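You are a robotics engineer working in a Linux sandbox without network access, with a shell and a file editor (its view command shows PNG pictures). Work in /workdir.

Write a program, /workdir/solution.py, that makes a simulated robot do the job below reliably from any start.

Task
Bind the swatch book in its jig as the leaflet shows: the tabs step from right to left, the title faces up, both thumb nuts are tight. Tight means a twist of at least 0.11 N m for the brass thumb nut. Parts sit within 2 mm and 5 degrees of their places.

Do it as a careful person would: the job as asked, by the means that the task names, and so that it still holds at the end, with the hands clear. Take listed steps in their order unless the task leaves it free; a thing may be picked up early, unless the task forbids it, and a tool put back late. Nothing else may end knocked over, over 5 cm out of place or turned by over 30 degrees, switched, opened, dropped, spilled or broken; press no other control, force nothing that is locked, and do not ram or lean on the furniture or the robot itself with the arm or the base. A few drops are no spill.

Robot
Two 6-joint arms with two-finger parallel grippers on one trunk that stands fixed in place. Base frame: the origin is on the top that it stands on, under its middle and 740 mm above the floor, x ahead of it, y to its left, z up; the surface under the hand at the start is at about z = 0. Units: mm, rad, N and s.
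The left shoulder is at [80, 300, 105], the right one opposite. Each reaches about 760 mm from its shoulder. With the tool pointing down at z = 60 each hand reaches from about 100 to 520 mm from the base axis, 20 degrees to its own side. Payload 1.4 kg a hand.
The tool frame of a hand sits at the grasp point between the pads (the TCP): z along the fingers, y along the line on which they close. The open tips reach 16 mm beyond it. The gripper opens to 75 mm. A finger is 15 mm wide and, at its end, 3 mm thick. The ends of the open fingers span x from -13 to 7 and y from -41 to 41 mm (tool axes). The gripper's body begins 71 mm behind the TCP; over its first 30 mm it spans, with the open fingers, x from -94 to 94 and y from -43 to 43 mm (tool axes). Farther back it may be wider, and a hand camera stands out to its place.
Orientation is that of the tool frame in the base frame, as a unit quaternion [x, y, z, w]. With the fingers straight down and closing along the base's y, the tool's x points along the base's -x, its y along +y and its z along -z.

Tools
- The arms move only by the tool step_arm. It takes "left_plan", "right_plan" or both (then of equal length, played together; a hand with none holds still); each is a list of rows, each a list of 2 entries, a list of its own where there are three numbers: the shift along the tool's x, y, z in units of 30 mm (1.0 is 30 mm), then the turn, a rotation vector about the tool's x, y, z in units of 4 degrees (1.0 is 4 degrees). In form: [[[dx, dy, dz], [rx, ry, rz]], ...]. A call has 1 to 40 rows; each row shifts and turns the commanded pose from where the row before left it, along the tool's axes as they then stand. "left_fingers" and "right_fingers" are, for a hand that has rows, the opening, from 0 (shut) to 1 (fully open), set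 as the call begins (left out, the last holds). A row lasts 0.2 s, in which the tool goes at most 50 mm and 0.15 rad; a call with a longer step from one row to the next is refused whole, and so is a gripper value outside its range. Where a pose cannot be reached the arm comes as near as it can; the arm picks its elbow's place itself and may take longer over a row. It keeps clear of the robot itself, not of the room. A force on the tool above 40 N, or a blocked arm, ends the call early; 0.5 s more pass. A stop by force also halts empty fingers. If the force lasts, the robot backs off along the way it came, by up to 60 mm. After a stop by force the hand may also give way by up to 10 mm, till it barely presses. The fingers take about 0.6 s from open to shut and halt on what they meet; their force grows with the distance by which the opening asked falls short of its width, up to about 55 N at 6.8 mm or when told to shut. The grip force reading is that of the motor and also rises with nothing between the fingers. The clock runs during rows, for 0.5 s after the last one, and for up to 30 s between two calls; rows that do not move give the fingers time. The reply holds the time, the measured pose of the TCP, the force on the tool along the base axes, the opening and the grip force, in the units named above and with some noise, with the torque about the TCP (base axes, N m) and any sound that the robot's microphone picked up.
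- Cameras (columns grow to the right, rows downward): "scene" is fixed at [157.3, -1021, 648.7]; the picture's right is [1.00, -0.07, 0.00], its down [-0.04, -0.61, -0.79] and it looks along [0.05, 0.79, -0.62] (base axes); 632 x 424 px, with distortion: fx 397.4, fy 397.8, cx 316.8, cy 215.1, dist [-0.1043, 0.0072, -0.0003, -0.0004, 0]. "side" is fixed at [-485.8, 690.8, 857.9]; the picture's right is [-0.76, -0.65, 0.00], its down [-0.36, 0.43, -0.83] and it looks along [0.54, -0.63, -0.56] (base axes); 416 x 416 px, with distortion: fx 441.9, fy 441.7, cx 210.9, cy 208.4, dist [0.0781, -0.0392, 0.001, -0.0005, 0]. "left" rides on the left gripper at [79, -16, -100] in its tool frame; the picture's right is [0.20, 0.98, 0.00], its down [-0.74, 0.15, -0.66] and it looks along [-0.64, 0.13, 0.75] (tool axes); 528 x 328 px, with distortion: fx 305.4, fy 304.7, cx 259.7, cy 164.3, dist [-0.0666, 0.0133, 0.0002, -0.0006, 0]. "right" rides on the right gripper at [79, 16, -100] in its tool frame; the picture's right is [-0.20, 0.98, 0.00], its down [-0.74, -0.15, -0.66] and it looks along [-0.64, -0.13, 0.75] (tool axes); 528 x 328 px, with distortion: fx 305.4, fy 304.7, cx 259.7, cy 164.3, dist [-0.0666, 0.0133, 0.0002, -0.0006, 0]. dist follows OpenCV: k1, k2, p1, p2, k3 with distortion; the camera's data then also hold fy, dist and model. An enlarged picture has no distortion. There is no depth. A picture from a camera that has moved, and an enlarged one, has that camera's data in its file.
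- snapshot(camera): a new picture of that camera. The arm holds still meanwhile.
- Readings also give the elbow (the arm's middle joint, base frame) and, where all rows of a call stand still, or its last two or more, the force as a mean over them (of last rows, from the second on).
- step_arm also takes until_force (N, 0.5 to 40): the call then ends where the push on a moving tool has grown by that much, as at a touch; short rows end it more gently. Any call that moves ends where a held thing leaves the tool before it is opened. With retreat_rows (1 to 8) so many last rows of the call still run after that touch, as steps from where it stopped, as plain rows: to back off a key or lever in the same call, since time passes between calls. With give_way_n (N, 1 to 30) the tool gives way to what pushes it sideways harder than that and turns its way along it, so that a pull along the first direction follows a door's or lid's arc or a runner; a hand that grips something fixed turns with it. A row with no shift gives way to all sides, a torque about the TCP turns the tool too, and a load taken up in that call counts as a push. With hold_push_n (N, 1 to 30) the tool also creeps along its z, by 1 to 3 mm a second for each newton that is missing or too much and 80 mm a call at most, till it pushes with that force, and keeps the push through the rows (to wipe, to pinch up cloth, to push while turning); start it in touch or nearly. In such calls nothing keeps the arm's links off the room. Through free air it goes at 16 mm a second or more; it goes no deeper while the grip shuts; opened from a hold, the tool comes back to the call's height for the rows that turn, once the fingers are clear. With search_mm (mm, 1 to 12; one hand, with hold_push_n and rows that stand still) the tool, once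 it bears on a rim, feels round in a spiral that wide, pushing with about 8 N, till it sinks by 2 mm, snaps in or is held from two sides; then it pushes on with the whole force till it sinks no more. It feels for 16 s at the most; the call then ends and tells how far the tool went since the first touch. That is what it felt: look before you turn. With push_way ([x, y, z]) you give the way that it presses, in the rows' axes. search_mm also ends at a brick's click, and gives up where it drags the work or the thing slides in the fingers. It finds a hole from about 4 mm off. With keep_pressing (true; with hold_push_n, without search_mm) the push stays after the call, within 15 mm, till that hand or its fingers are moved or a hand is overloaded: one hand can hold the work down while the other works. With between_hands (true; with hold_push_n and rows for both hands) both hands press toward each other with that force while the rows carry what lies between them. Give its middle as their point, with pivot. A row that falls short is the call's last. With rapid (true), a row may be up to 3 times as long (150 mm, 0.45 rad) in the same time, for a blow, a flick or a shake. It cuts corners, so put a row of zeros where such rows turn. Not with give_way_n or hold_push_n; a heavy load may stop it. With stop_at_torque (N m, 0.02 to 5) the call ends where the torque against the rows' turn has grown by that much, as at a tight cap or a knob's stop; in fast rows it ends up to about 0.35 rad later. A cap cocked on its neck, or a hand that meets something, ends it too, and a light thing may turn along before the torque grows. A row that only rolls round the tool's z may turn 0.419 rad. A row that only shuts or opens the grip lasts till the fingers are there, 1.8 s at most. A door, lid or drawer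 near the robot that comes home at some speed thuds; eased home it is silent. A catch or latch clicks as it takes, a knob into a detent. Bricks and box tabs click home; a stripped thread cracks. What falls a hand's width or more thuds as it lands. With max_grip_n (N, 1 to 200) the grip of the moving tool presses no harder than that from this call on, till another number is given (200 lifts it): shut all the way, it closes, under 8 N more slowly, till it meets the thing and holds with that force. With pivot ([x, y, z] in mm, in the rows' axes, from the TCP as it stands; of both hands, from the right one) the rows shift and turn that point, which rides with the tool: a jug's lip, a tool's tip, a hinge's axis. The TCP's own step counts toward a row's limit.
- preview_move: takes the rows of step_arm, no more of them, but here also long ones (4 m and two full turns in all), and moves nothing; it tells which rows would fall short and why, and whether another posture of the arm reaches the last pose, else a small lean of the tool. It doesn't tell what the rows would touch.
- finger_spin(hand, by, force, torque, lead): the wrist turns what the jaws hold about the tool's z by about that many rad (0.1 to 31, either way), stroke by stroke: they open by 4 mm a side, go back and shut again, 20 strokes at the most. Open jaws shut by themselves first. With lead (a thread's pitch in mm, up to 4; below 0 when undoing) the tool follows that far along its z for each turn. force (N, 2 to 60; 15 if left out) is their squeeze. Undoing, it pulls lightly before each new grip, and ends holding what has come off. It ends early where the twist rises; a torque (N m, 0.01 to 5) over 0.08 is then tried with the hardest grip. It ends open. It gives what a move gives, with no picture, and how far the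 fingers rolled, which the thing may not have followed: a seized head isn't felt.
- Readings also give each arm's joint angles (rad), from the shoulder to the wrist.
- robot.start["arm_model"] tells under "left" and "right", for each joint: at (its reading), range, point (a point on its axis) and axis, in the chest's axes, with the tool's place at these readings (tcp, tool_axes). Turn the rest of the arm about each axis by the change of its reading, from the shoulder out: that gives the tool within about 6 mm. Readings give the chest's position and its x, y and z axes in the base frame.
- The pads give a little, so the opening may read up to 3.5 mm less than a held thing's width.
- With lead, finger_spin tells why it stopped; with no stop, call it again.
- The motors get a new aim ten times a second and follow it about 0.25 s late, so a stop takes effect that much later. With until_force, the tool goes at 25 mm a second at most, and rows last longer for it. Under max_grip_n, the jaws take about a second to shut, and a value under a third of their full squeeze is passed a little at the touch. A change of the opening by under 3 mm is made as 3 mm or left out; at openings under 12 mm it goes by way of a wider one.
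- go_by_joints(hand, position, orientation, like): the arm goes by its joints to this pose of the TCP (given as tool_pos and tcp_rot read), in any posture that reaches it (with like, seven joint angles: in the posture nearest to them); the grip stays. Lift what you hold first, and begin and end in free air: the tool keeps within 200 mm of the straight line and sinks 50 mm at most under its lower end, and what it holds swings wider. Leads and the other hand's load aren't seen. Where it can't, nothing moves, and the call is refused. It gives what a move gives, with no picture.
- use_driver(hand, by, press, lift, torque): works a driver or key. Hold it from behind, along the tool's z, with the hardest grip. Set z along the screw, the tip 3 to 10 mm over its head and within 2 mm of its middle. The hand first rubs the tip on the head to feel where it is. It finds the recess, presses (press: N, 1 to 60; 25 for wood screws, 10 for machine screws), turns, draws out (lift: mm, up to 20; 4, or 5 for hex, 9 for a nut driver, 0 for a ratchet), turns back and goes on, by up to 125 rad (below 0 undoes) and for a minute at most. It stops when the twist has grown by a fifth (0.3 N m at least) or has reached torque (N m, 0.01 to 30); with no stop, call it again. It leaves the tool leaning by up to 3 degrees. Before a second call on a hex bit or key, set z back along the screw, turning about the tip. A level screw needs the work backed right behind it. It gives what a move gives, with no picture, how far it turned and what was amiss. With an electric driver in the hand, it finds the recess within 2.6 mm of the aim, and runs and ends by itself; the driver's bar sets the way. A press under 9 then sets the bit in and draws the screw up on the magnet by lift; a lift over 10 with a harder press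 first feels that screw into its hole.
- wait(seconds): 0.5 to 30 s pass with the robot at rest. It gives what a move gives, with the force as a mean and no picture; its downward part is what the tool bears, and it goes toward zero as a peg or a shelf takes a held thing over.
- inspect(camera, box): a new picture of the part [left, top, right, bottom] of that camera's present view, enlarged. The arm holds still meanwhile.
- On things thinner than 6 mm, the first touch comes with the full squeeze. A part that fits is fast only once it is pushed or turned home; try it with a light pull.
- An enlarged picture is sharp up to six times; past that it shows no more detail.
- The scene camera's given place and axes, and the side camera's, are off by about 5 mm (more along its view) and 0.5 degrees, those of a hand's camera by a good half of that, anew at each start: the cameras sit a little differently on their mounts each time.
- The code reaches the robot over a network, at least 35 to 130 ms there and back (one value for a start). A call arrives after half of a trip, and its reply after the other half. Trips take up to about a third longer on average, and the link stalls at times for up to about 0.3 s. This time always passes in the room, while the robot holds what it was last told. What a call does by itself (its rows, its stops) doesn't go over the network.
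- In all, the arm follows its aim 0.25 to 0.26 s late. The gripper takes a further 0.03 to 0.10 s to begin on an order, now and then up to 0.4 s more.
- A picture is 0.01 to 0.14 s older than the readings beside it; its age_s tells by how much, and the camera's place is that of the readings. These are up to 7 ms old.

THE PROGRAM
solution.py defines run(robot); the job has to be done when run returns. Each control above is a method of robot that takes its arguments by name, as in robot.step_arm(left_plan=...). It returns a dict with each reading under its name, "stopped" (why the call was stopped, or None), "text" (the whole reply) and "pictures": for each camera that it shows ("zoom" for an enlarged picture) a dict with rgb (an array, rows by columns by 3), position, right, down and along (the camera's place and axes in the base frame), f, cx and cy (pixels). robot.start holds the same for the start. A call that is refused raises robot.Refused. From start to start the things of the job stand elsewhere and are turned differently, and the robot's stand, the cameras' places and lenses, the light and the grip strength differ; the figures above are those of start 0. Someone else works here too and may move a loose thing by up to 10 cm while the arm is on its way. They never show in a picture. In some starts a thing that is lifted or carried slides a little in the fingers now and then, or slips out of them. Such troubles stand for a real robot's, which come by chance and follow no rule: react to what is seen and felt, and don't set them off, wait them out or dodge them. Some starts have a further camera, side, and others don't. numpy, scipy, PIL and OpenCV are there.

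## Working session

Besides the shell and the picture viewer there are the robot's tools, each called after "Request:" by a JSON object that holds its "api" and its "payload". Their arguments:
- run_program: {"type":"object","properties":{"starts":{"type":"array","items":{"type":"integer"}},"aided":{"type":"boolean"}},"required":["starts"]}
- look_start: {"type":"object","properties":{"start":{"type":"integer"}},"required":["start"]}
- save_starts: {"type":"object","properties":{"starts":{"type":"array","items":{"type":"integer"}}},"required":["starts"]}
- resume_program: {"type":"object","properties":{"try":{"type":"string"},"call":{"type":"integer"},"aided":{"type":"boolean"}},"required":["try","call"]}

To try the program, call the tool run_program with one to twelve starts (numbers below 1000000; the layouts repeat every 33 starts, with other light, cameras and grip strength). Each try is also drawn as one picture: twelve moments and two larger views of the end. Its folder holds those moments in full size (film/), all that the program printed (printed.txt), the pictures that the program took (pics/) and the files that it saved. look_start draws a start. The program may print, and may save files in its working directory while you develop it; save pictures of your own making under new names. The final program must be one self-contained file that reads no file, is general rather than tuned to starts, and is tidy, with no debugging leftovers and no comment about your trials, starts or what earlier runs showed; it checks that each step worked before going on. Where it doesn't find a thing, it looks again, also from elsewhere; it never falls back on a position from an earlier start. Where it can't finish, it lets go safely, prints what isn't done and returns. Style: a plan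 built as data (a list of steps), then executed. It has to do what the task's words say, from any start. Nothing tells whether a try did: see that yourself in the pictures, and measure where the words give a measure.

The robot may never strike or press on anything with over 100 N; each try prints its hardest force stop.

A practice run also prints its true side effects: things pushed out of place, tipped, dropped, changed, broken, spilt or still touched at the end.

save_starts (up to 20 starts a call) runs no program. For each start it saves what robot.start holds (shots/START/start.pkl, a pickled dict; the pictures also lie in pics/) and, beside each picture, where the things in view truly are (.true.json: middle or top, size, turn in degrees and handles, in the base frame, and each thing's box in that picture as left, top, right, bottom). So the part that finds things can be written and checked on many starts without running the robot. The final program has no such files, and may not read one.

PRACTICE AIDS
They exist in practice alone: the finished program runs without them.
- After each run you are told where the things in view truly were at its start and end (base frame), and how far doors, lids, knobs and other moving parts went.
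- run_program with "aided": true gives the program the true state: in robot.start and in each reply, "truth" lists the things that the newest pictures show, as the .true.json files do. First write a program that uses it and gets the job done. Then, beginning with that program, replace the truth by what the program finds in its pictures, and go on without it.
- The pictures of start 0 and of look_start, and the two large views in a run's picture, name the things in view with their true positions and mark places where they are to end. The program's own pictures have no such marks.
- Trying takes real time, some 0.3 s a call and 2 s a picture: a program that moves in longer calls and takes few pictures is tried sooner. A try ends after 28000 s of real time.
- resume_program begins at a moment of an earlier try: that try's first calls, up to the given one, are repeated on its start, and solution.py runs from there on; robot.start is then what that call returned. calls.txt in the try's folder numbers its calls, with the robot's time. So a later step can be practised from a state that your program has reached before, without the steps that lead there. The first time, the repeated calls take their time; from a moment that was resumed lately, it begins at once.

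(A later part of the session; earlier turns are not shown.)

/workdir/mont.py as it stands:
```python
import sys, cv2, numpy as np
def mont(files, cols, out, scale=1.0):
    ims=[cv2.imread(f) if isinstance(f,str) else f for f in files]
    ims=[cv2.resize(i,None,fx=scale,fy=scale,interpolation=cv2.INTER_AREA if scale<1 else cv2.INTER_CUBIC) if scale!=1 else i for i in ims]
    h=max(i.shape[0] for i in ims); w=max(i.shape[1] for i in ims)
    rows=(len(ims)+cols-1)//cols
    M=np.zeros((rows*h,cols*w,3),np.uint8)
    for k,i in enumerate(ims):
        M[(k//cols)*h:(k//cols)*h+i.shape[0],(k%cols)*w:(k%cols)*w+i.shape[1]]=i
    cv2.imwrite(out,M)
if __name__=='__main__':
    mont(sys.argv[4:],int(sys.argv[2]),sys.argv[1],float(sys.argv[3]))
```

Request:
{"api": "run_program", "payload": {"starts": [33,35,37,42,44,45,49,53,54,60,62,64]}}

```text
start 33: the program ran to its end; ended at 2030 s after 964 calls; force stops 0; side effects: none; picture: runs/034_start33/film.png
truly, at the start (base frame, mm): black swatch board middle [169.0, -523.0, 14.0], turned -177.0 degrees; purple swatch board middle [241.0, 141.0, 14.0], turned 169.0 degrees; blue swatch board middle [349.0, -447.0, 14.0], turned 2.0 degrees; teal swatch board middle [415.0, 94.0, 14.0], turned -10.0 degrees; green swatch board middle [169.0, -437.0, 14.0], turned -179.0 degrees; yellow swatch board middle [257.0, 226.0, 14.0], turned 171.0 degrees; orange swatch board middle [350.0, -533.0, 14.0], turned -1.0 degrees; red swatch board middle [221.0, 45.0, 14.0], turned -13.0 degrees; white swatch board middle [171.0, -621.0, 14.0], turned 0.0 degrees; brown front cover middle [433.0, 184.0, 14.0], turned -13.0 degrees; silver washer middle [350.0, 25.0, 14.0], turned -101.0 degrees;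 silver washer middle [301.0, -613.0, 14.0], turned -89.0 degrees; brass thumb nut middle [517.0, -100.0, 6.0], turned -174.0 degrees; brass thumb nut middle [510.0, -355.0, 6.0], turned -109.0 degrees; back cover middle [264.0, -220.0, 30.0], turned -90.0 degrees; slatted rest middle [328.0, 118.0, 6.0], turned -101.0 degrees
truly, at the end (base frame, mm): black swatch board middle [264.0, -220.0, 12.0], turned -90.0 degrees; purple swatch board middle [264.0, -220.0, 15.0], turned -90.0 degrees; blue swatch board middle [264.0, -220.0, 18.0], turned -90.0 degrees; teal swatch board middle [264.0, -219.0, 21.0], turned -90.0 degrees; green swatch board middle [263.0, -220.0, 24.0], turned -91.0 degrees; yellow swatch board middle [264.0, -220.0, 27.0], turned -90.0 degrees; orange swatch board middle [264.0, -220.0, 30.0], turned -90.0 degrees; red swatch board middle [264.0, -220.0, 33.0], turned -90.0 degrees; white swatch board middle [264.0, -220.0, 36.0], turned -91.0 degrees; brown front cover middle [270.0, -220.0, 39.0], turned -91.0 degrees; silver washer middle [279.0, -260.0, 43.0], turned -109.0 degrees; silver washer middle [280.0, -180.0, 43.0], turned -17.0 degrees; brass thumb nut middle [280.0, -260.0, 51.0], turned -60.0 degrees; brass thumb nut middle [280.0, -180.0, 51.0], turned -171.0 degrees; slatted rest middle [247.0, -535.0, 6.0], turned -80.0 degrees; back cover middle [264.0, -220.0, 29.0], turned -90.0 degrees
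first nut, attempt 1: the first nut does not show on the posts
first nut, attempt 2: the first nut is not where it was
first nut, attempt 3: the first nut is not clear to see
first nut, attempt 4: the first nut is not where it was
first nut, attempt 5: the first nut is not where it was
first nut, attempt 6: the first nut does not show on the posts
second nut, attempt 1: the second nut is not where it was
The book is bound.

start 35: the program ran to its end; ended at 486 s after 219 calls; force stops 0; side effects: swatch back tipped; swatch back was pushed out of place; picture: runs/034_start35/film.png
truly, at the start (base frame, mm): black swatch board middle [233.0, -277.0, 14.0], turned 177.0 degrees; purple swatch board middle [222.0, 267.0, 14.0], turned -173.0 degrees; blue swatch board middle [419.0, -217.0, 14.0], turned -4.0 degrees; teal swatch board middle [402.0, 278.0, 14.0], turned 8.0 degrees; green swatch board middle [240.0, -191.0, 14.0], turned 175.0 degrees; yellow swatch board middle [211.0, 352.0, 14.0], turned -171.0 degrees; orange swatch board middle [411.0, -303.0, 14.0], turned -7.0 degrees; red swatch board middle [235.0, 169.0, 14.0], turned 5.0 degrees; white swatch board middle [225.0, -375.0, 14.0], turned -6.0 degrees; brown front cover middle [390.0, 369.0, 14.0], turned 5.0 degrees; silver washer middle [363.0, 192.0, 14.0], turned -83.0 degrees; silver washer middle [355.0, -379.0, 14.0], turned -95.0 degrees; brass thumb nut middle [413.0, -60.0, 6.0], turned -6.0 degrees; brass thumb nut middle [379.0, -121.0, 6.0], turned -160.0 degrees; slatted rest middle [322.0, -290.0, 6.0], turned -95.0 degrees; slatted rest middle [312.0, 272.0, 6.0], turned -83.0 degrees
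truly, at the end (base frame, mm): black swatch board middle [433.0, 61.0, 2.0], turned 31.0 degrees; purple swatch board middle [222.0, 267.0, 14.0], turned -173.0 degrees; blue swatch board middle [419.0, -217.0, 14.0], turned -4.0 degrees; teal swatch board middle [402.0, 278.0, 14.0], turned 8.0 degrees; green swatch board middle [240.0, -191.0, 14.0], turned 175.0 degrees; yellow swatch board middle [211.0, 352.0, 14.0], turned -171.0 degrees; orange swatch board middle [411.0, -303.0, 14.0], turned -7.0 degrees; red swatch board middle [235.0, 169.0, 14.0], turned 5.0 degrees; white swatch board middle [225.0, -375.0, 14.0], turned -6.0 degrees; brown front cover middle [390.0, 369.0, 14.0], turned 5.0 degrees; silver washer middle [363.0, 192.0, 14.0], turned -83.0 degrees; silver washer middle [355.0, -379.0, 14.0], turned -95.0 degrees; brass thumb nut middle [413.0, -60.0, 6.0], turned -6.0 degrees; brass thumb nut middle [379.0, -121.0, 6.0], turned -160.0 degrees; slatted rest middle [312.0, 272.0, 6.0], turned -83.0 degrees; slatted rest middle [322.0, -290.0, 6.0], turned -95.0 degrees
black board, attempt 1: the posts are not clear to see
black board, attempt 2: the posts are not clear to see
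black board, attempt 3: the black board is not where it was
black board, attempt 4: the posts are not clear to see
black board, attempt 5: the posts are not clear to see
black board, attempt 6: the posts are not clear to see
black board, attempt 7: the posts are not clear to see
black board, attempt 8: the posts are not clear to see
Not done: black board, purple board, blue board, teal board, green board, yellow board, orange board, red board, white board, front cover, first washer, second washer, first nut, second nut

start 37: the program ran to its end; ended at 307 s after 143 calls; force stops 0; side effects: none; picture: runs/034_start37/film.png
truly, at the start (base frame, mm): black swatch board middle [250.0, -519.0, 14.0], turned 178.0 degrees; purple swatch board middle [177.0, 100.0, 14.0], turned 156.0 degrees; blue swatch board middle [435.0, -459.0, 14.0], turned -3.0 degrees; teal swatch board middle [337.0, 17.0, 14.0], turned -23.0 degrees; green swatch board middle [257.0, -434.0, 14.0], turned 176.0 degrees; yellow swatch board middle [211.0, 179.0, 14.0], turned 158.0 degrees; orange swatch board middle [429.0, -545.0, 14.0], turned -6.0 degrees; red swatch board middle [138.0, 10.0, 14.0], turned -26.0 degrees; white swatch board middle [243.0, -617.0, 14.0], turned -5.0 degrees; brown front cover middle [374.0, 101.0, 14.0], turned -26.0 degrees; silver washer middle [260.0, -37.0, 14.0], turned -114.0 degrees; silver washer middle [373.0, -621.0, 14.0], turned -94.0 degrees; brass thumb nut middle [508.0, -212.0, 6.0], turned 168.0 degrees; brass thumb nut middle [378.0, -280.0, 6.0], turned 47.0 degrees; slatted rest middle [340.0, -532.0, 6.0], turned -94.0 degrees; slatted rest middle [257.0, 58.0, 6.0], turned -114.0 degrees
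truly, at the end (base frame, mm): black swatch board middle [264.0, -219.0, 13.0], turned -90.0 degrees; purple swatch board middle [265.0, -220.0, 16.0], turned -90.0 degrees; blue swatch board middle [435.0, -459.0, 14.0], turned -3.0 degrees; teal swatch board middle [337.0, 17.0, 14.0], turned -23.0 degrees; green swatch board middle [257.0, -434.0, 14.0], turned 176.0 degrees; yellow swatch board middle [211.0, 179.0, 14.0], turned 158.0 degrees; orange swatch board middle [429.0, -545.0, 14.0], turned -6.0 degrees; red swatch board middle [138.0, 10.0, 14.0], turned -26.0 degrees; white swatch board middle [243.0, -617.0, 14.0], turned -5.0 degrees; brown front cover middle [374.0, 101.0, 14.0], turned -26.0 degrees; silver washer middle [260.0, -37.0, 14.0], turned -114.0 degrees; silver washer middle [373.0, -621.0, 14.0], turned -94.0 degrees; brass thumb nut middle [508.0, -212.0, 6.0], turned 168.0 degrees; brass thumb nut middle [378.0, -280.0, 6.0], turned 47.0 degrees; slatted rest middle [340.0, -532.0, 6.0], turned -94.0 degrees; back cover middle [264.0, -220.0, 30.0], turned -90.0 degrees
blue board, attempt 1: no arm can bring the blue board to the jig
blue board, attempt 2: no arm can bring the blue board to the jig
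blue board, attempt 3: no arm can bring the blue board to the jig
blue board, attempt 4: no arm can bring the blue board to the jig
blue board, attempt 5: no arm can bring the blue board to the jig
blue board, attempt 6: no arm can bring the blue board to the jig
blue board, attempt 7: no arm can bring the blue board to the jig
blue board, attempt 8: no arm can bring the blue board to the jig
Not done: blue board, teal board, green board, yellow board, orange board, red board, white board, front cover, first washer, second washer, first nut, second nut

start 42: the program ran to its end; ended at 182 s after 88 calls; force stops 0; side effects: none; picture: runs/034_start42/film.png
truly, at the start (base frame, mm): black swatch board middle [255.0, -372.0, 14.0], turned -172.0 degrees; purple swatch board middle [247.0, 191.0, 14.0], turned -161.0 degrees; blue swatch board middle [426.0, -278.0, 14.0], turned 7.0 degrees; teal swatch board middle [421.0, 239.0, 14.0], turned 20.0 degrees; green swatch board middle [245.0, -286.0, 14.0], turned -174.0 degrees; yellow swatch board middle [219.0, 273.0, 14.0], turned -159.0 degrees; orange swatch board middle [435.0, -364.0, 14.0], turned 4.0 degrees; red swatch board middle [279.0, 99.0, 14.0], turned 17.0 degrees; white swatch board middle [266.0, -469.0, 14.0], turned 5.0 degrees; brown front cover middle [391.0, 326.0, 14.0], turned 17.0 degrees; silver washer middle [400.0, 147.0, 14.0], turned -71.0 degrees; silver washer middle [394.0, -449.0, 14.0], turned -84.0 degrees; brass thumb nut middle [375.0, -57.0, 6.0], turned -57.0 degrees; brass thumb nut middle [430.0, -90.0, 6.0], turned 148.0 degrees; slatted rest middle [334.0, 215.0, 6.0], turned -71.0 degrees; slatted rest middle [345.0, -368.0, 6.0],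 turned -84.0 degrees
truly, at the end (base frame, mm): black swatch board middle [264.0, -120.0, 13.0], turned -90.0 degrees; purple swatch board middle [247.0, 191.0, 14.0], turned -161.0 degrees; blue swatch board middle [426.0, -278.0, 14.0], turned 7.0 degrees; teal swatch board middle [421.0, 239.0, 14.0], turned 20.0 degrees; green swatch board middle [245.0, -286.0, 14.0], turned -174.0 degrees; yellow swatch board middle [219.0, 273.0, 14.0], turned -159.0 degrees; orange swatch board middle [435.0, -364.0, 14.0], turned 4.0 degrees; red swatch board middle [279.0, 99.0, 14.0], turned 17.0 degrees; white swatch board middle [266.0, -469.0, 14.0], turned 5.0 degrees; brown front cover middle [391.0, 326.0, 14.0], turned 17.0 degrees; silver washer middle [400.0, 147.0, 14.0], turned -71.0 degrees; silver washer middle [394.0, -449.0, 14.0], turned -84.0 degrees; brass thumb nut middle [375.0, -57.0, 6.0], turned -57.0 degrees; brass thumb nut middle [430.0, -90.0, 6.0], turned 148.0 degrees; slatted rest middle [345.0, -368.0, 6.0], turned -84.0 degrees; slatted rest middle [334.0, 215.0, 6.0], turned -71.0 degrees
purple board, attempt 1: the right arm cannot reach that far
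purple board, attempt 2: the right arm cannot reach that far
purple board, attempt 3: the right arm cannot reach that far
purple board, attempt 4: the right arm cannot reach that far
purple board, attempt 5: the right arm cannot reach that far
purple board, attempt 6: the right arm cannot reach that far
purple board, attempt 7: the right arm cannot reach that far
purple board, attempt 8: the right arm cannot reach that far
Not done: purple board, blue board, teal board, green board, yellow board, orange board, red board, white board, front cover, first washer, second washer, first nut, second nut

start 44: the program ran to its end; ended at 1974 s after 908 calls; force stops 0; side effects: none; picture: runs/034_start44/film.png
truly, at the start (base frame, mm): black swatch board middle [223.0, -461.0, 14.0], turned -159.0 degrees; purple swatch board middle [223.0, 206.0, 14.0], turned 173.0 degrees; blue swatch board middle [368.0, -331.0, 14.0], turned 20.0 degrees; teal swatch board middle [401.0, 173.0, 14.0], turned -6.0 degrees; green swatch board middle [194.0, -380.0, 14.0], turned -161.0 degrees; yellow swatch board middle [233.0, 291.0, 14.0], turned 175.0 degrees; orange swatch board middle [397.0, -412.0, 14.0], turned 17.0 degrees; red swatch board middle [212.0, 108.0, 14.0], turned -9.0 degrees; white swatch board middle [256.0, -553.0, 14.0], turned 18.0 degrees; brown front cover middle [411.0, 264.0, 14.0], turned -9.0 degrees; silver washer middle [342.0, 99.0, 14.0], turned -97.0 degrees; silver washer middle [376.0, -504.0, 14.0], turned -71.0 degrees; brass thumb nut middle [508.0, 57.0, 6.0], turned 154.0 degrees; brass thumb nut middle [368.0, -219.0, 6.0], turned 16.0 degrees; slatted rest middle [312.0, 189.0, 6.0], turned -97.0 degrees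; slatted rest middle [310.0, -436.0, 6.0], turned -71.0 degrees
truly, at the end (base frame, mm): black swatch board middle [264.0, -119.0, 12.0], turned -90.0 degrees; purple swatch board middle [264.0, -119.0, 15.0], turned -90.0 degrees; blue swatch board middle [264.0, -120.0, 18.0], turned -91.0 degrees; teal swatch board middle [264.0, -120.0, 21.0], turned -91.0 degrees; green swatch board middle [264.0, -120.0, 24.0], turned -91.0 degrees; yellow swatch board middle [264.0, -120.0, 27.0], turned -90.0 degrees; orange swatch board middle [264.0, -120.0, 30.0], turned -90.0 degrees; red swatch board middle [264.0, -120.0, 33.0], turned -91.0 degrees; white swatch board middle [264.0, -120.0, 36.0], turned -91.0 degrees; brown front cover middle [270.0, -120.0, 39.0], turned -91.0 degrees; silver washer middle [280.0, -159.0, 43.0], turned -118.0 degrees; silver washer middle [281.0, -80.0, 43.0], turned 18.0 degrees; brass thumb nut middle [280.0, -160.0, 51.0], turned 66.0 degrees; brass thumb nut middle [280.0, -80.0, 51.0], turned 33.0 degrees; slatted rest middle [313.0, -435.0, 6.0], turned -69.0 degrees; slatted rest middle [311.0, 189.0, 6.0], turned -97.0 degrees
blue board, attempt 1: the blue board is not where it was
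green board, attempt 1: the green board is not where it was
orange board, attempt 1: the orange board does not go on the posts
white board, attempt 1: the white board is not where it was
The book is bound.

start 45: the program ran to its end; ended at 1929 s after 875 calls; force stops 0; side effects: none; picture: runs/034_start45/film.png
truly, at the start (base frame, mm): black swatch board middle [218.0, -286.0, 14.0], turned 178.0 degrees; purple swatch board middle [250.0, 334.0, 14.0], turned -166.0 degrees; blue swatch board middle [404.0, -225.0, 14.0], turned -3.0 degrees; teal swatch board middle [428.0, 365.0, 14.0], turned 15.0 degrees; green swatch board middle [225.0, -200.0, 14.0], turned 176.0 degrees; yellow swatch board middle [230.0, 418.0, 14.0], turned -164.0 degrees; orange swatch board middle [397.0, -311.0, 14.0], turned -6.0 degrees; red swatch board middle [273.0, 239.0, 14.0], turned 12.0 degrees; white swatch board middle [212.0, -384.0, 14.0], turned -5.0 degrees; brown front cover middle [406.0, 455.0, 14.0], turned 12.0 degrees; silver washer middle [398.0, 276.0, 14.0], turned -76.0 degrees; silver washer middle [342.0, -387.0, 14.0], turned -94.0 degrees; brass thumb nut middle [361.0, -1.0, 6.0], turned 109.0 degrees; brass thumb nut middle [442.0, -91.0, 6.0], turned -104.0 degrees; slatted rest middle [339.0, 350.0, 6.0], turned -76.0 degrees; slatted rest middle [308.0, -298.0, 6.0], turned -94.0 degrees
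truly, at the end (base frame, mm): black swatch board middle [264.0, 31.0, 12.0], turned -90.0 degrees; purple swatch board middle [264.0, 30.0, 15.0], turned -90.0 degrees; blue swatch board middle [264.0, 31.0, 18.0], turned -91.0 degrees; teal swatch board middle [264.0, 30.0, 21.0], turned -90.0 degrees; green swatch board middle [264.0, 31.0, 24.0], turned -91.0 degrees; yellow swatch board middle [264.0, 30.0, 27.0], turned -91.0 degrees; orange swatch board middle [264.0, 31.0, 30.0], turned -91.0 degrees; red swatch board middle [265.0, 30.0, 33.0], turned -90.0 degrees; white swatch board middle [265.0, 30.0, 36.0], turned -90.0 degrees; brown front cover middle [271.0, 30.0, 39.0], turned -90.0 degrees; silver washer middle [280.0, -10.0, 43.0], turned -128.0 degrees; silver washer middle [280.0, 70.0, 43.0], turned -15.0 degrees; brass thumb nut middle [280.0, 70.0, 51.0], turned 96.0 degrees; brass thumb nut middle [280.0, -10.0, 51.0], turned -110.0 degrees; slatted rest middle [339.0, 350.0, 6.0], turned -76.0 degrees; slatted rest middle [308.0, -298.0, 6.0], turned -94.0 degrees
The book is bound.

start 49: the program ran to its end; ended at 247 s after 127 calls; force stops 0; side effects: none; picture: runs/034_start49/film.png
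truly, at the start (base frame, mm): black swatch board middle [175.0, -507.0, 14.0], turned 166.0 degrees; purple swatch board middle [242.0, 128.0, 14.0], turned 176.0 degrees; blue swatch board middle [369.0, -486.0, 14.0], turned -15.0 degrees; teal swatch board middle [421.0, 104.0, 14.0], turned -3.0 degrees; green swatch board middle [199.0, -425.0, 14.0], turned 164.0 degrees; yellow swatch board middle [248.0, 214.0, 14.0], turned 178.0 degrees; orange swatch board middle [345.0, -569.0, 14.0], turned -18.0 degrees; red swatch board middle [235.0, 31.0, 14.0], turned -6.0 degrees; white swatch board middle [148.0, -601.0, 14.0], turned -17.0 degrees; brown front cover middle [427.0, 196.0, 14.0], turned -6.0 degrees; silver washer middle [365.0, 28.0, 14.0], turned -94.0 degrees; brass thumb nut middle [366.0, -173.0, 6.0], turned 10.0 degrees; brass thumb nut middle [413.0, -223.0, 6.0], turned 102.0 degrees; back cover middle [264.0, -220.0, 30.0], turned -90.0 degrees; slatted rest middle [331.0, 116.0, 6.0], turned -94.0 degrees; leaflet middle [635.0, -189.0, 133.0], turned -90.0 degrees
truly, at the end (base frame, mm): black swatch board middle [264.0, -220.0, 13.0], turned -89.0 degrees; purple swatch board middle [263.0, -221.0, 16.0], turned -90.0 degrees; blue swatch board middle [369.0, -486.0, 14.0], turned -15.0 degrees; teal swatch board middle [421.0, 104.0, 14.0], turned -3.0 degrees; green swatch board middle [199.0, -425.0, 14.0], turned 164.0 degrees; yellow swatch board middle [248.0, 214.0, 14.0], turned 178.0 degrees; orange swatch board middle [345.0, -569.0, 14.0], turned -18.0 degrees; red swatch board middle [235.0, 31.0, 14.0], turned -6.0 degrees; white swatch board middle [148.0, -601.0, 14.0], turned -17.0 degrees; brown front cover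 middle [427.0, 196.0, 14.0], turned -6.0 degrees; silver washer middle [365.0, 28.0, 14.0], turned -94.0 degrees; silver washer middle [274.0, -632.0, 14.0], turned -106.0 degrees; brass thumb nut middle [366.0, -173.0, 6.0], turned 10.0 degrees; brass thumb nut middle [413.0, -223.0, 6.0], turned 102.0 degrees; slatted rest middle [260.0, -538.0, 6.0], turned -106.0 degrees; back cover middle [264.0, -220.0, 30.0], turned -90.0 degrees
blue board, attempt 1: no arm can bring the blue board to the jig
blue board, attempt 2: no arm can bring the blue board to the jig
blue board, attempt 3: no arm can bring the blue board to the jig
blue board, attempt 4: no arm can bring the blue board to the jig
blue board, attempt 5: no arm can bring the blue board to the jig
blue board, attempt 6: no arm can bring the blue board to the jig
blue board, attempt 7: no arm can bring the blue board to the jig
blue board, attempt 8: no arm can bring the blue board to the jig
Not done: blue board, teal board, green board, yellow board, orange board, red board, white board, front cover, first washer, second washer, first nut, second nut

start 53: the program ran to its end; ended at 1320 s after 670 calls; force stops 0; side effects: none; picture: runs/034_start53/film.png
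truly, at the start (base frame, mm): black swatch board middle [527.0, -463.0, 14.0], turned -129.0 degrees; purple swatch board middle [165.0, 20.0, 14.0], turned -139.0 degrees; blue swatch board middle [591.0, -278.0, 14.0], turned 50.0 degrees; teal swatch board middle [308.0, 129.0, 14.0], turned 42.0 degrees; green swatch board middle [463.0, -406.0, 14.0], turned -131.0 degrees; yellow swatch board middle [108.0, 84.0, 14.0], turned -137.0 degrees; orange swatch board middle [655.0, -335.0, 14.0], turned 47.0 degrees; red swatch board middle [229.0, -54.0, 14.0], turned 39.0 degrees; white swatch board middle [601.0, -527.0, 14.0], turned 48.0 degrees; brown front cover middle [248.0, 198.0, 14.0], turned 39.0 degrees; silver washer middle [323.0, 36.0, 14.0], turned -49.0 degrees; silver washer middle [683.0, -426.0, 14.0], turned -41.0 degrees; brass thumb nut middle [443.0, -98.0, 6.0], turned -34.0 degrees; brass thumb nut middle [495.0, -199.0, 6.0], turned -99.0 degrees; binding post carton middle [339.0, 453.0, 30.0], turned -48.0 degrees; slatted rest middle [236.0, 74.0, 6.0], turned -49.0 degrees
truly, at the end (base frame, mm): black swatch board middle [342.0, -181.0, 12.0], turned -45.0 degrees; purple swatch board middle [342.0, -181.0, 15.0], turned -45.0 degrees; blue swatch board middle [343.0, -181.0, 18.0], turned -45.0 degrees; teal swatch board middle [343.0, -180.0, 21.0], turned -45.0 degrees; green swatch board middle [343.0, -180.0, 24.0], turned -45.0 degrees; yellow swatch board middle [343.0, -180.0, 27.0], turned -45.0 degrees; orange swatch board middle [304.0, -388.0, 2.0], turned 74.0 degrees; red swatch board middle [229.0, -54.0, 14.0], turned 39.0 degrees; white swatch board middle [601.0, -527.0, 14.0], turned 48.0 degrees;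 brown front cover middle [248.0, 198.0, 14.0], turned 39.0 degrees; silver washer middle [323.0, 36.0, 14.0], turned -49.0 degrees; silver washer middle [683.0, -426.0, 14.0], turned -41.0 degrees; brass thumb nut middle [443.0, -98.0, 6.0], turned -34.0 degrees; brass thumb nut middle [495.0, -199.0, 6.0], turned -99.0 degrees; binding post carton middle [339.0, 453.0, 30.0], turned -48.0 degrees; back cover middle [342.0, -180.0, 30.0], turned -45.0 degrees
black board, attempt 1: the black board is not clear to see
blue board, attempt 1: the blue board is not clear to see
orange board, attempt 1: the orange board is not clear to see
orange board, attempt 2: the orange board does not go on the posts
orange board, attempt 3: the posts are not clear to see
orange board, attempt 4: the posts are not clear to see
orange board, attempt 5: the posts are not clear to see
orange board, attempt 6: the posts are not clear to see
orange board, attempt 7: the posts are not clear to see
orange board, attempt 8: the posts are not clear to see
Not done: orange board, red board, white board, front cover, first washer, second washer, first nut, second nut

start 54: the program ran to its end; ended at 2117 s after 938 calls; force stops 0; side effects: none; picture: runs/034_start54/film.png
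truly, at the start (base frame, mm): black swatch board middle [216.0, -291.0, 14.0], turned -164.0 degrees; purple swatch board middle [267.0, 272.0, 14.0], turned -176.0 degrees; blue swatch board middle [372.0, -174.0, 14.0], turned 15.0 degrees; teal swatch board middle [447.0, 272.0, 14.0], turned 5.0 degrees; green swatch board middle [195.0, -208.0, 14.0], turned -166.0 degrees; yellow swatch board middle [261.0, 357.0, 14.0], turned -174.0 degrees; orange swatch board middle [393.0, -258.0, 14.0], turned 12.0 degrees; red swatch board middle [273.0, 174.0, 14.0], turned 2.0 degrees; white swatch board middle [241.0, -386.0, 14.0], turned 13.0 degrees; brown front cover middle [441.0, 363.0, 14.0], turned 2.0 degrees; silver washer middle [402.0, 188.0, 14.0], turned -86.0 degrees; silver washer middle [365.0, -348.0, 14.0], turned -76.0 degrees; brass thumb nut middle [348.0, -72.0, 6.0], turned 179.0 degrees; brass thumb nut middle [468.0, -80.0, 6.0], turned -34.0 degrees; slatted rest middle [357.0, 272.0, 6.0], turned -86.0 degrees; slatted rest middle [305.0, -274.0, 6.0], turned -76.0 degrees
truly, at the end (base frame, mm): black swatch board middle [264.0, -19.0, 12.0], turned -90.0 degrees; purple swatch board middle [264.0, -19.0, 15.0], turned -91.0 degrees; blue swatch board middle [264.0, -19.0, 18.0], turned -91.0 degrees; teal swatch board middle [264.0, -19.0, 21.0], turned -91.0 degrees; green swatch board middle [264.0, -19.0, 24.0], turned -91.0 degrees; yellow swatch board middle [264.0, -19.0, 27.0], turned -91.0 degrees; orange swatch board middle [264.0, -20.0, 30.0], turned -91.0 degrees; red swatch board middle [264.0, -20.0, 33.0], turned -91.0 degrees; white swatch board middle [264.0, -20.0, 36.0], turned -91.0 degrees; brown front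 cover middle [270.0, -20.0, 39.0], turned -91.0 degrees; silver washer middle [280.0, -59.0, 43.0], turned 161.0 degrees; silver washer middle [280.0, 20.0, 43.0], turned 0.0 degrees; brass thumb nut middle [280.0, 20.0, 51.0], turned 148.0 degrees; brass thumb nut middle [280.0, -60.0, 51.0], turned -89.0 degrees; slatted rest middle [305.0, -271.0, 6.0], turned -75.0 degrees; slatted rest middle [357.0, 271.0, 6.0], turned -86.0 degrees
yellow board, attempt 1: the right arm was stopped: stopped in row 3 (right hand): the held thing left the tool; the commanded pose is now the measured one
orange board, attempt 1: the fingers missed the orange board
orange board, attempt 2: the fingers missed the orange board
orange board, attempt 3: the orange board is not where it was
The book is bound.

start 60: the program ran to its end; ended at 765 s after 389 calls; force stops 0; side effects: none; picture: runs/034_start60/film.png
truly, at the start (base frame, mm): black swatch board middle [230.0, -270.0, 14.0], turned -174.0 degrees; purple swatch board middle [252.0, 345.0, 14.0], turned 168.0 degrees; blue swatch board middle [404.0, -184.0, 14.0], turned 5.0 degrees; teal swatch board middle [425.0, 295.0, 14.0], turned -11.0 degrees; green swatch board middle [224.0, -184.0, 14.0], turned -176.0 degrees; yellow swatch board middle [269.0, 429.0, 14.0], turned 170.0 degrees; orange swatch board middle [410.0, -269.0, 14.0], turned 2.0 degrees; red swatch board middle [231.0, 249.0, 14.0], turned -14.0 degrees; white swatch board middle [237.0, -368.0, 14.0], turned 3.0 degrees; brown front cover middle [444.0, 385.0, 14.0], turned -14.0 degrees; silver washer middle [359.0, 228.0, 14.0], turned -102.0 degrees; silver washer middle [366.0, -353.0, 14.0], turned -86.0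 degrees; brass thumb nut middle [504.0, 5.0, 6.0], turned -105.0 degrees; brass thumb nut middle [382.0, 45.0, 6.0], turned 38.0 degrees; slatted rest middle [338.0, 320.0, 6.0], turned -102.0 degrees; slatted rest middle [320.0, -270.0, 6.0], turned -86.0 degrees
truly, at the end (base frame, mm): black swatch board middle [264.0, 31.0, 12.0], turned -90.0 degrees; purple swatch board middle [265.0, 31.0, 15.0], turned -90.0 degrees; blue swatch board middle [264.0, 31.0, 18.0], turned -90.0 degrees; teal swatch board middle [264.0, 30.0, 21.0], turned -90.0 degrees; green swatch board middle [265.0, 31.0, 24.0], turned -91.0 degrees; yellow swatch board middle [265.0, 31.0, 27.0], turned -91.0 degrees; orange swatch board middle [113.0, 122.0, 2.0], turned -14.0 degrees; red swatch board middle [231.0, 249.0, 14.0], turned -14.0 degrees; white swatch board middle [237.0, -368.0, 14.0], turned 3.0 degrees; brown front cover middle [444.0, 385.0, 14.0], turned -14.0 degrees; silver washer middle [359.0, 228.0, 14.0], turned -102.0 degrees; brass thumb nut middle [504.0, 5.0, 6.0], turned -105.0 degrees; brass thumb nut middle [382.0, 45.0, 6.0], turned 38.0 degrees; back cover middle [264.0, 30.0, 30.0], turned -90.0 degrees; slatted rest middle [338.0, 320.0, 6.0], turned -102.0 degrees; slatted rest middle [320.0, -270.0, 6.0], turned -86.0 degrees
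orange board, attempt 1: the right arm fell short
orange board, attempt 2: the right arm fell short
orange board, attempt 3: the right arm fell short
orange board, attempt 4: the right arm fell short
orange board, attempt 5: the right arm fell short
orange board, attempt 6: the right arm fell short
orange board, attempt 7: the right arm fell short
orange board, attempt 8: the right arm fell short
While withdrawing: it found no way there; nothing moved
Not done: orange board, red board, white board, front cover, first washer, second washer, first nut, second nut

start 62: the program ran to its end; ended at 228 s after 108 calls; force stops 0; side effects: none; picture: runs/034_start62/film.png
truly, at the start (base frame, mm): black swatch board middle [272.0, -437.0, 14.0], turned 180.0 degrees; purple swatch board middle [263.0, 186.0, 14.0], turned -165.0 degrees; blue swatch board middle [456.0, -371.0, 14.0], turned -1.0 degrees; teal swatch board middle [440.0, 223.0, 14.0], turned 16.0 degrees; green swatch board middle [276.0, -351.0, 14.0], turned 178.0 degrees; yellow swatch board middle [240.0, 269.0, 14.0], turned -163.0 degrees; orange swatch board middle [452.0, -457.0, 14.0], turned -4.0 degrees; red swatch board middle [289.0, 92.0, 14.0], turned 13.0 degrees; white swatch board middle [268.0, -535.0, 14.0], turned -3.0 degrees; brown front cover middle [416.0, 312.0, 14.0], turned 13.0 degrees; silver washer middle [413.0, 132.0, 14.0], turned -75.0 degrees; silver washer middle [398.0, -534.0, 14.0], turned -92.0 degrees; brass thumb nut middle [489.0, -40.0, 6.0], turned 11.0 degrees; brass thumb nut middle [408.0, -120.0, 6.0], turned -100.0 degrees; slatted rest middle [352.0, 205.0, 6.0], turned -75.0 degrees; slatted rest middle [362.0, -447.0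, 6.0], turned -92.0 degrees
truly, at the end (base frame, mm): black swatch board middle [265.0, -119.0, 13.0], turned -90.0 degrees; purple swatch board middle [266.0, 178.0, 14.0], turned -163.0 degrees; blue swatch board middle [456.0, -371.0, 14.0], turned -1.0 degrees; teal swatch board middle [440.0, 223.0, 14.0], turned 16.0 degrees; green swatch board middle [276.0, -351.0, 14.0], turned 178.0 degrees; yellow swatch board middle [240.0, 269.0, 14.0], turned -163.0 degrees; orange swatch board middle [452.0, -457.0, 14.0], turned -4.0 degrees; red swatch board middle [289.0, 92.0, 14.0], turned 13.0 degrees; white swatch board middle [268.0, -535.0, 14.0], turned -3.0 degrees; brown front cover middle [416.0, 311.0, 14.0], turned 13.0 degrees; silver washer middle [413.0, 132.0, 14.0], turned -75.0 degrees; silver washer middle [398.0, -534.0, 14.0], turned -92.0 degrees; brass thumb nut middle [489.0, -40.0, 6.0], turned 11.0 degrees; brass thumb nut middle [408.0, -120.0, 6.0], turned -100.0 degrees; slatted rest middle [362.0, -447.0, 6.0], turned -92.0 degrees; slatted rest middle [352.0, 205.0, 6.0], turned -75.0 degrees
purple board, attempt 1: the fingers missed the purple board
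purple board, attempt 2: the right arm cannot reach that far
purple board, attempt 3: the right arm cannot reach that far
purple board, attempt 4: the right arm cannot reach that far
purple board, attempt 5: the right arm cannot reach that far
purple board, attempt 6: the right arm cannot reach that far
purple board, attempt 7: the right arm cannot reach that far
purple board, attempt 8: the right arm cannot reach that far
Not done: purple board, blue board, teal board, green board, yellow board, orange board, red board, white board, front cover, first washer, second washer, first nut, second nut

start 64: the program ran to its end; ended at 364 s after 187 calls; force stops 0; side effects: swatch teal is still touched; picture: runs/034_start64/film.png
truly, at the start (base frame, mm): black swatch board middle [43.0, -544.0, 14.0], turned -170.0 degrees; purple swatch board middle [171.0, 35.0, 14.0], turned -171.0 degrees; blue swatch board middle [211.0, -445.0, 14.0], turned 9.0 degrees; teal swatch board middle [351.0, 51.0, 14.0], turned 10.0 degrees; green swatch board middle [31.0, -459.0, 14.0], turned -172.0 degrees; yellow swatch board middle [158.0, 120.0, 14.0], turned -169.0 degrees; orange swatch board middle [222.0, -530.0, 14.0], turned 6.0 degrees; red swatch board middle [186.0, -62.0, 14.0], turned 7.0 degrees; white swatch board middle [57.0, -641.0, 14.0], turned 7.0 degrees; brown front cover middle [337.0, 142.0, 14.0], turned 7.0 degrees; silver washer middle [314.0, -35.0, 14.0], turned -81.0 degrees; silver washer middle [185.0, -616.0, 14.0], turned -82.0 degrees; brass thumb nut middle [350.0, -159.0, 6.0], turned 72.0 degrees; brass thumb nut middle [300.0, -202.0, 6.0], turned -115.0 degrees; leaflet middle [549.0, -221.0, 133.0],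 turned -90.0 degrees; binding post carton middle [610.0, 230.0, 30.0], turned -93.0 degrees
truly, at the end (base frame, mm): black swatch board middle [165.0, -220.0, 13.0], turned -90.0 degrees; purple swatch board middle [164.0, -220.0, 16.0], turned -90.0 degrees; blue swatch board middle [165.0, -220.0, 19.0], turned -90.0 degrees; teal swatch board middle [199.0, 413.0, 149.0], turned 37.0 degrees; green swatch board middle [31.0, -459.0, 14.0], turned -172.0 degrees; yellow swatch board middle [158.0, 120.0, 14.0], turned -169.0 degrees; orange swatch board middle [222.0, -530.0, 14.0], turned 6.0 degrees; red swatch board middle [186.0, -62.0, 14.0], turned 7.0 degrees; white swatch board middle [57.0, -641.0, 14.0], turned 7.0 degrees; brown front cover middle [337.0, 142.0, 14.0], turned 7.0 degrees; silver washer middle [314.0, -35.0, 14.0], turned -81.0 degrees; silver washer middle [185.0, -616.0, 14.0], turned -82.0 degrees; brass thumb nut middle [350.0, -159.0, 6.0], turned 72.0 degrees; brass thumb nut middle [300.0, -202.0, 6.0], turned -115.0 degrees; slatted rest middle [133.0, -537.0, 6.0], turned -82.0 degrees; back cover middle [164.0, -220.0, 30.0], turned -90.0 degrees
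teal board, attempt 1: the left arm fell short
teal board, attempt 2: the left arm fell short
teal board, attempt 3: there is no room for the teal board
teal board, attempt 4: the left arm fell short
teal board, attempt 5: there is no room for the teal board
teal board, attempt 6: the left arm fell short
teal board, attempt 7: there is no room for the teal board
teal board, attempt 8: the left arm fell short
While withdrawing: there is no room for the teal board
Not done: teal board, green board, yellow board, orange board, red board, white board, front cover, first washer, second washer, first nut, second nut
```

```bash
cd /workdir; grep -vE "crept|round|CK" runs/034_start35/log.txt | cut -c1-170 | head -48
```

```text
0 mount True [-1.15 -0.67  2.59  0.03  0.06  0.29]
0 mount True [ 2.46  2.27  4.09  0.02  0.06 -0.06]
0 SURVEY [('jig', [255, -17, 0, -90]), ('black ', [226, -287, 12, 178]), ('purple', [213, 264, 13, -172]), ('blue b', [413, -210, 12, -3]), ('teal b', [394, 293, 12, 9]),
0 route black board [ 226.16 -287.15   11.9    -0.14   -0.58  178.41] right x-25 yaw0 tilt-0 roll0 None t 101.8
0   track black board [ 0.37 -2.5  -2.32  0.35 -0.8  -0.68] 1.00 73 s4 sd [5.14 4.24 2.46] [0.29 0.08 0.45] True
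1   track black board [-0.24 -0.62  0.05  0.33 -0.17  0.25] 0.99 78 s3 sd [1.1  0.64 0.7 ] [0.25 0.06 0.26] True
2   track black board [ 0.07  0.08 -0.01  0.12 -0.07  0.05] 0.99 77 s1 sd [0.56 0.33 0.39] [0.21 0.06 0.22] True
3      sink 4.47 [-0.63  0.33  4.61] 0.15 [-0.1, -0.4, 2.8]
3      sink 1.84 [-0.14 -0.27  2.3 ] 0.6 [-0.6, -1.0, 2.6]
3      sink 0.0 [-1.13 -0.55 -0.76] 0 [-1.1, -0.8, 2.4]
3   down [ 1.11 -0.58  1.76] [-1.1, -0.8, 2.4] [ 227.07 -286.68   11.98]
3   gap 43.2
3   hold [ 0.01 -0.13 -0.57  0.04  0.71 -0.47] 0.95 52 43.2
3   track jig [-3.94  0.66 -1.3   0.1  -0.09  1.43] 0.66 84 s9 sd [2.99 3.8  2.31] [0.43 0.31 0.61] False
4   hold [-0.01  0.01 -0.03  0.02  0.01 -0.  ] 0.95 52 43.2
4   track jig [-1.57  1.64  0.56  0.37  0.25  1.35] 0.73 83 s3 sd [5.54 6.08 4.85] [0.43 0.33 0.7 ] True
5   track posts [ 1.93  2.29 -0.04 -0.02  0.   -0.04] 0.22 7 s0 sd [5.32 5.45 0.86] [0.91 1.09 0.86] False
6   track posts [0. 0. 0. 0. 0. 0.] 0.00 0 s0 sd [5.52 5.57 1.61] [5.52 5.57 1.61] False
7   track posts [0. 0. 0. 0. 0. 0.] 0.00 0 s0 sd [5.52 5.57 1.61] [5.52 5.57 1.61] False
8   settle [ 5.04 -3.2   4.71 -3.2 ] 61.4
8   settle [11.3  -2.55 11.13 -2.56] 58.8
8   settle [-1.34 -0.89 -1.08 -0.89] 61.59
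8   settle [-1.63 -0.88 -1.25 -0.87] 61.31
8   settle [ 3.07 -0.72  3.33 -0.72] 60.55
8   settle [ 1.61 -0.57  2.07 -0.57] 60.47
8   settle [-0.66 -0.67 -0.07 -0.66] 60.7
8   hold [-0.08  0.06 -0.42 -0.21  1.11  0.16] 0.94 51 43.0
8   track jig [ 0.18 -0.82 -0.1  -0.09 -0.03 -0.09] 0.68 23 s0 sd [1.72 1.55 1.68] [0.72 0.33 1.37] False
9   seen [-0.87 -0.29 -0.18 -0.25] 60.14
9   settle [-1.7  -0.81 -2.75 -0.8 ] 60.8
9   settle [-2.08 -0.35 -2.73 -0.35] 60.67
9   settle [ 2.51 -0.11  1.9  -0.1 ] 59.92
9   settle [3.63 0.35 3.17 0.36] 59.73
9   settle [-1.58  1.6  -1.14  1.62] 60.78
9      sink 10.28 [ 4.65  0.04 14.99] 4.72 [6.1, 2.4, 14.6]
9   hold [ 0.12  0.04 -0.11 -0.28  0.36  0.1 ] 0.95 52 43.0
9   on posts [3.52 1.59 4.03 1.63] 59.29 2.09 [6.1, 2.4, 14.6]
9   hold [-0.07  0.03  0.03  0.2  -0.15  0.03] 0.96 52 43.0
9   track jig [ 2.05  1.97  0.82 -0.03  0.72 -0.99] 0.58 79 s13 sd [2.55 1.84 2.21] [0.17 0.29 0.39] False
10   hold [ 0.01  0.01 -0.03  0.01  0.02 -0.02] 0.94 51 43.0
10   track jig [ 1.94  2.32  0.39  0.06  0.9  -0.92] 0.57 78 s4 sd [5.64 4.75 4.91] [0.19 0.41 0.64] False
11   track posts [ 9.28 -4.41 -2.66 -0.36 -0.33 -0.49] 0.38 12 s2 sd [7.73 7.19 4.92] [1.02 3.16 3.83] False
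12   track posts [0. 0. 0. 0. 0. 0.] 0.00 0 s0 sd [7.54 7.3  4.85] [7.54 7.3  4.85] False
13   track posts [-1.97  5.26  2.38  0.28  0.27  0.07] 0.22 7 s1 sd [7.54 7.3  4.85] [1.45 2.14 4.17] False
14 TROUBLE black board 0 the posts are not clear to see
14 route black board [ 227.01 -286.51   11.98   -0.01   -0.12  177.97] right x-24 yaw0 tilt-2 roll-0 None t 196.9
14   hold [-0.02  0.01 -0.01  0.03  0.    0.02] 0.96 52 43.0
14   track jig [ 5.23 -1.06  5.6   0.67 -0.29 -1.72] 0.56 75 s11 sd [5.79 4.87 5.  ] [0.21 0.43 0.69] False
```

```bash
cd /workdir && D=runs/034_start35; python3 mont.py v/m.png 3 0.66 $D/d004*.jpg $D/d005*.jpg $D/d006*.jpg $D/d008*.jpg $D/d009*.jpg $(ls $D/pics/*scene.png | head -2 | tail -1); sed -n 52,64p $D/calls.txt | cut -c1-200
```

```text
52 120.2 s step_arm
53 121.8 s step_arm
54 123.5 s step_arm
55 125.7 s step_arm
56 130.5 s step_arm
57 130.6 s snapshot
58 131.0 s snapshot
59 131.9 s inspect
60 137.8 s step_arm
61 137.8 s inspect
62 138.0 s inspect
63 142.1 s step_arm
64 145.1 s step_arm
```

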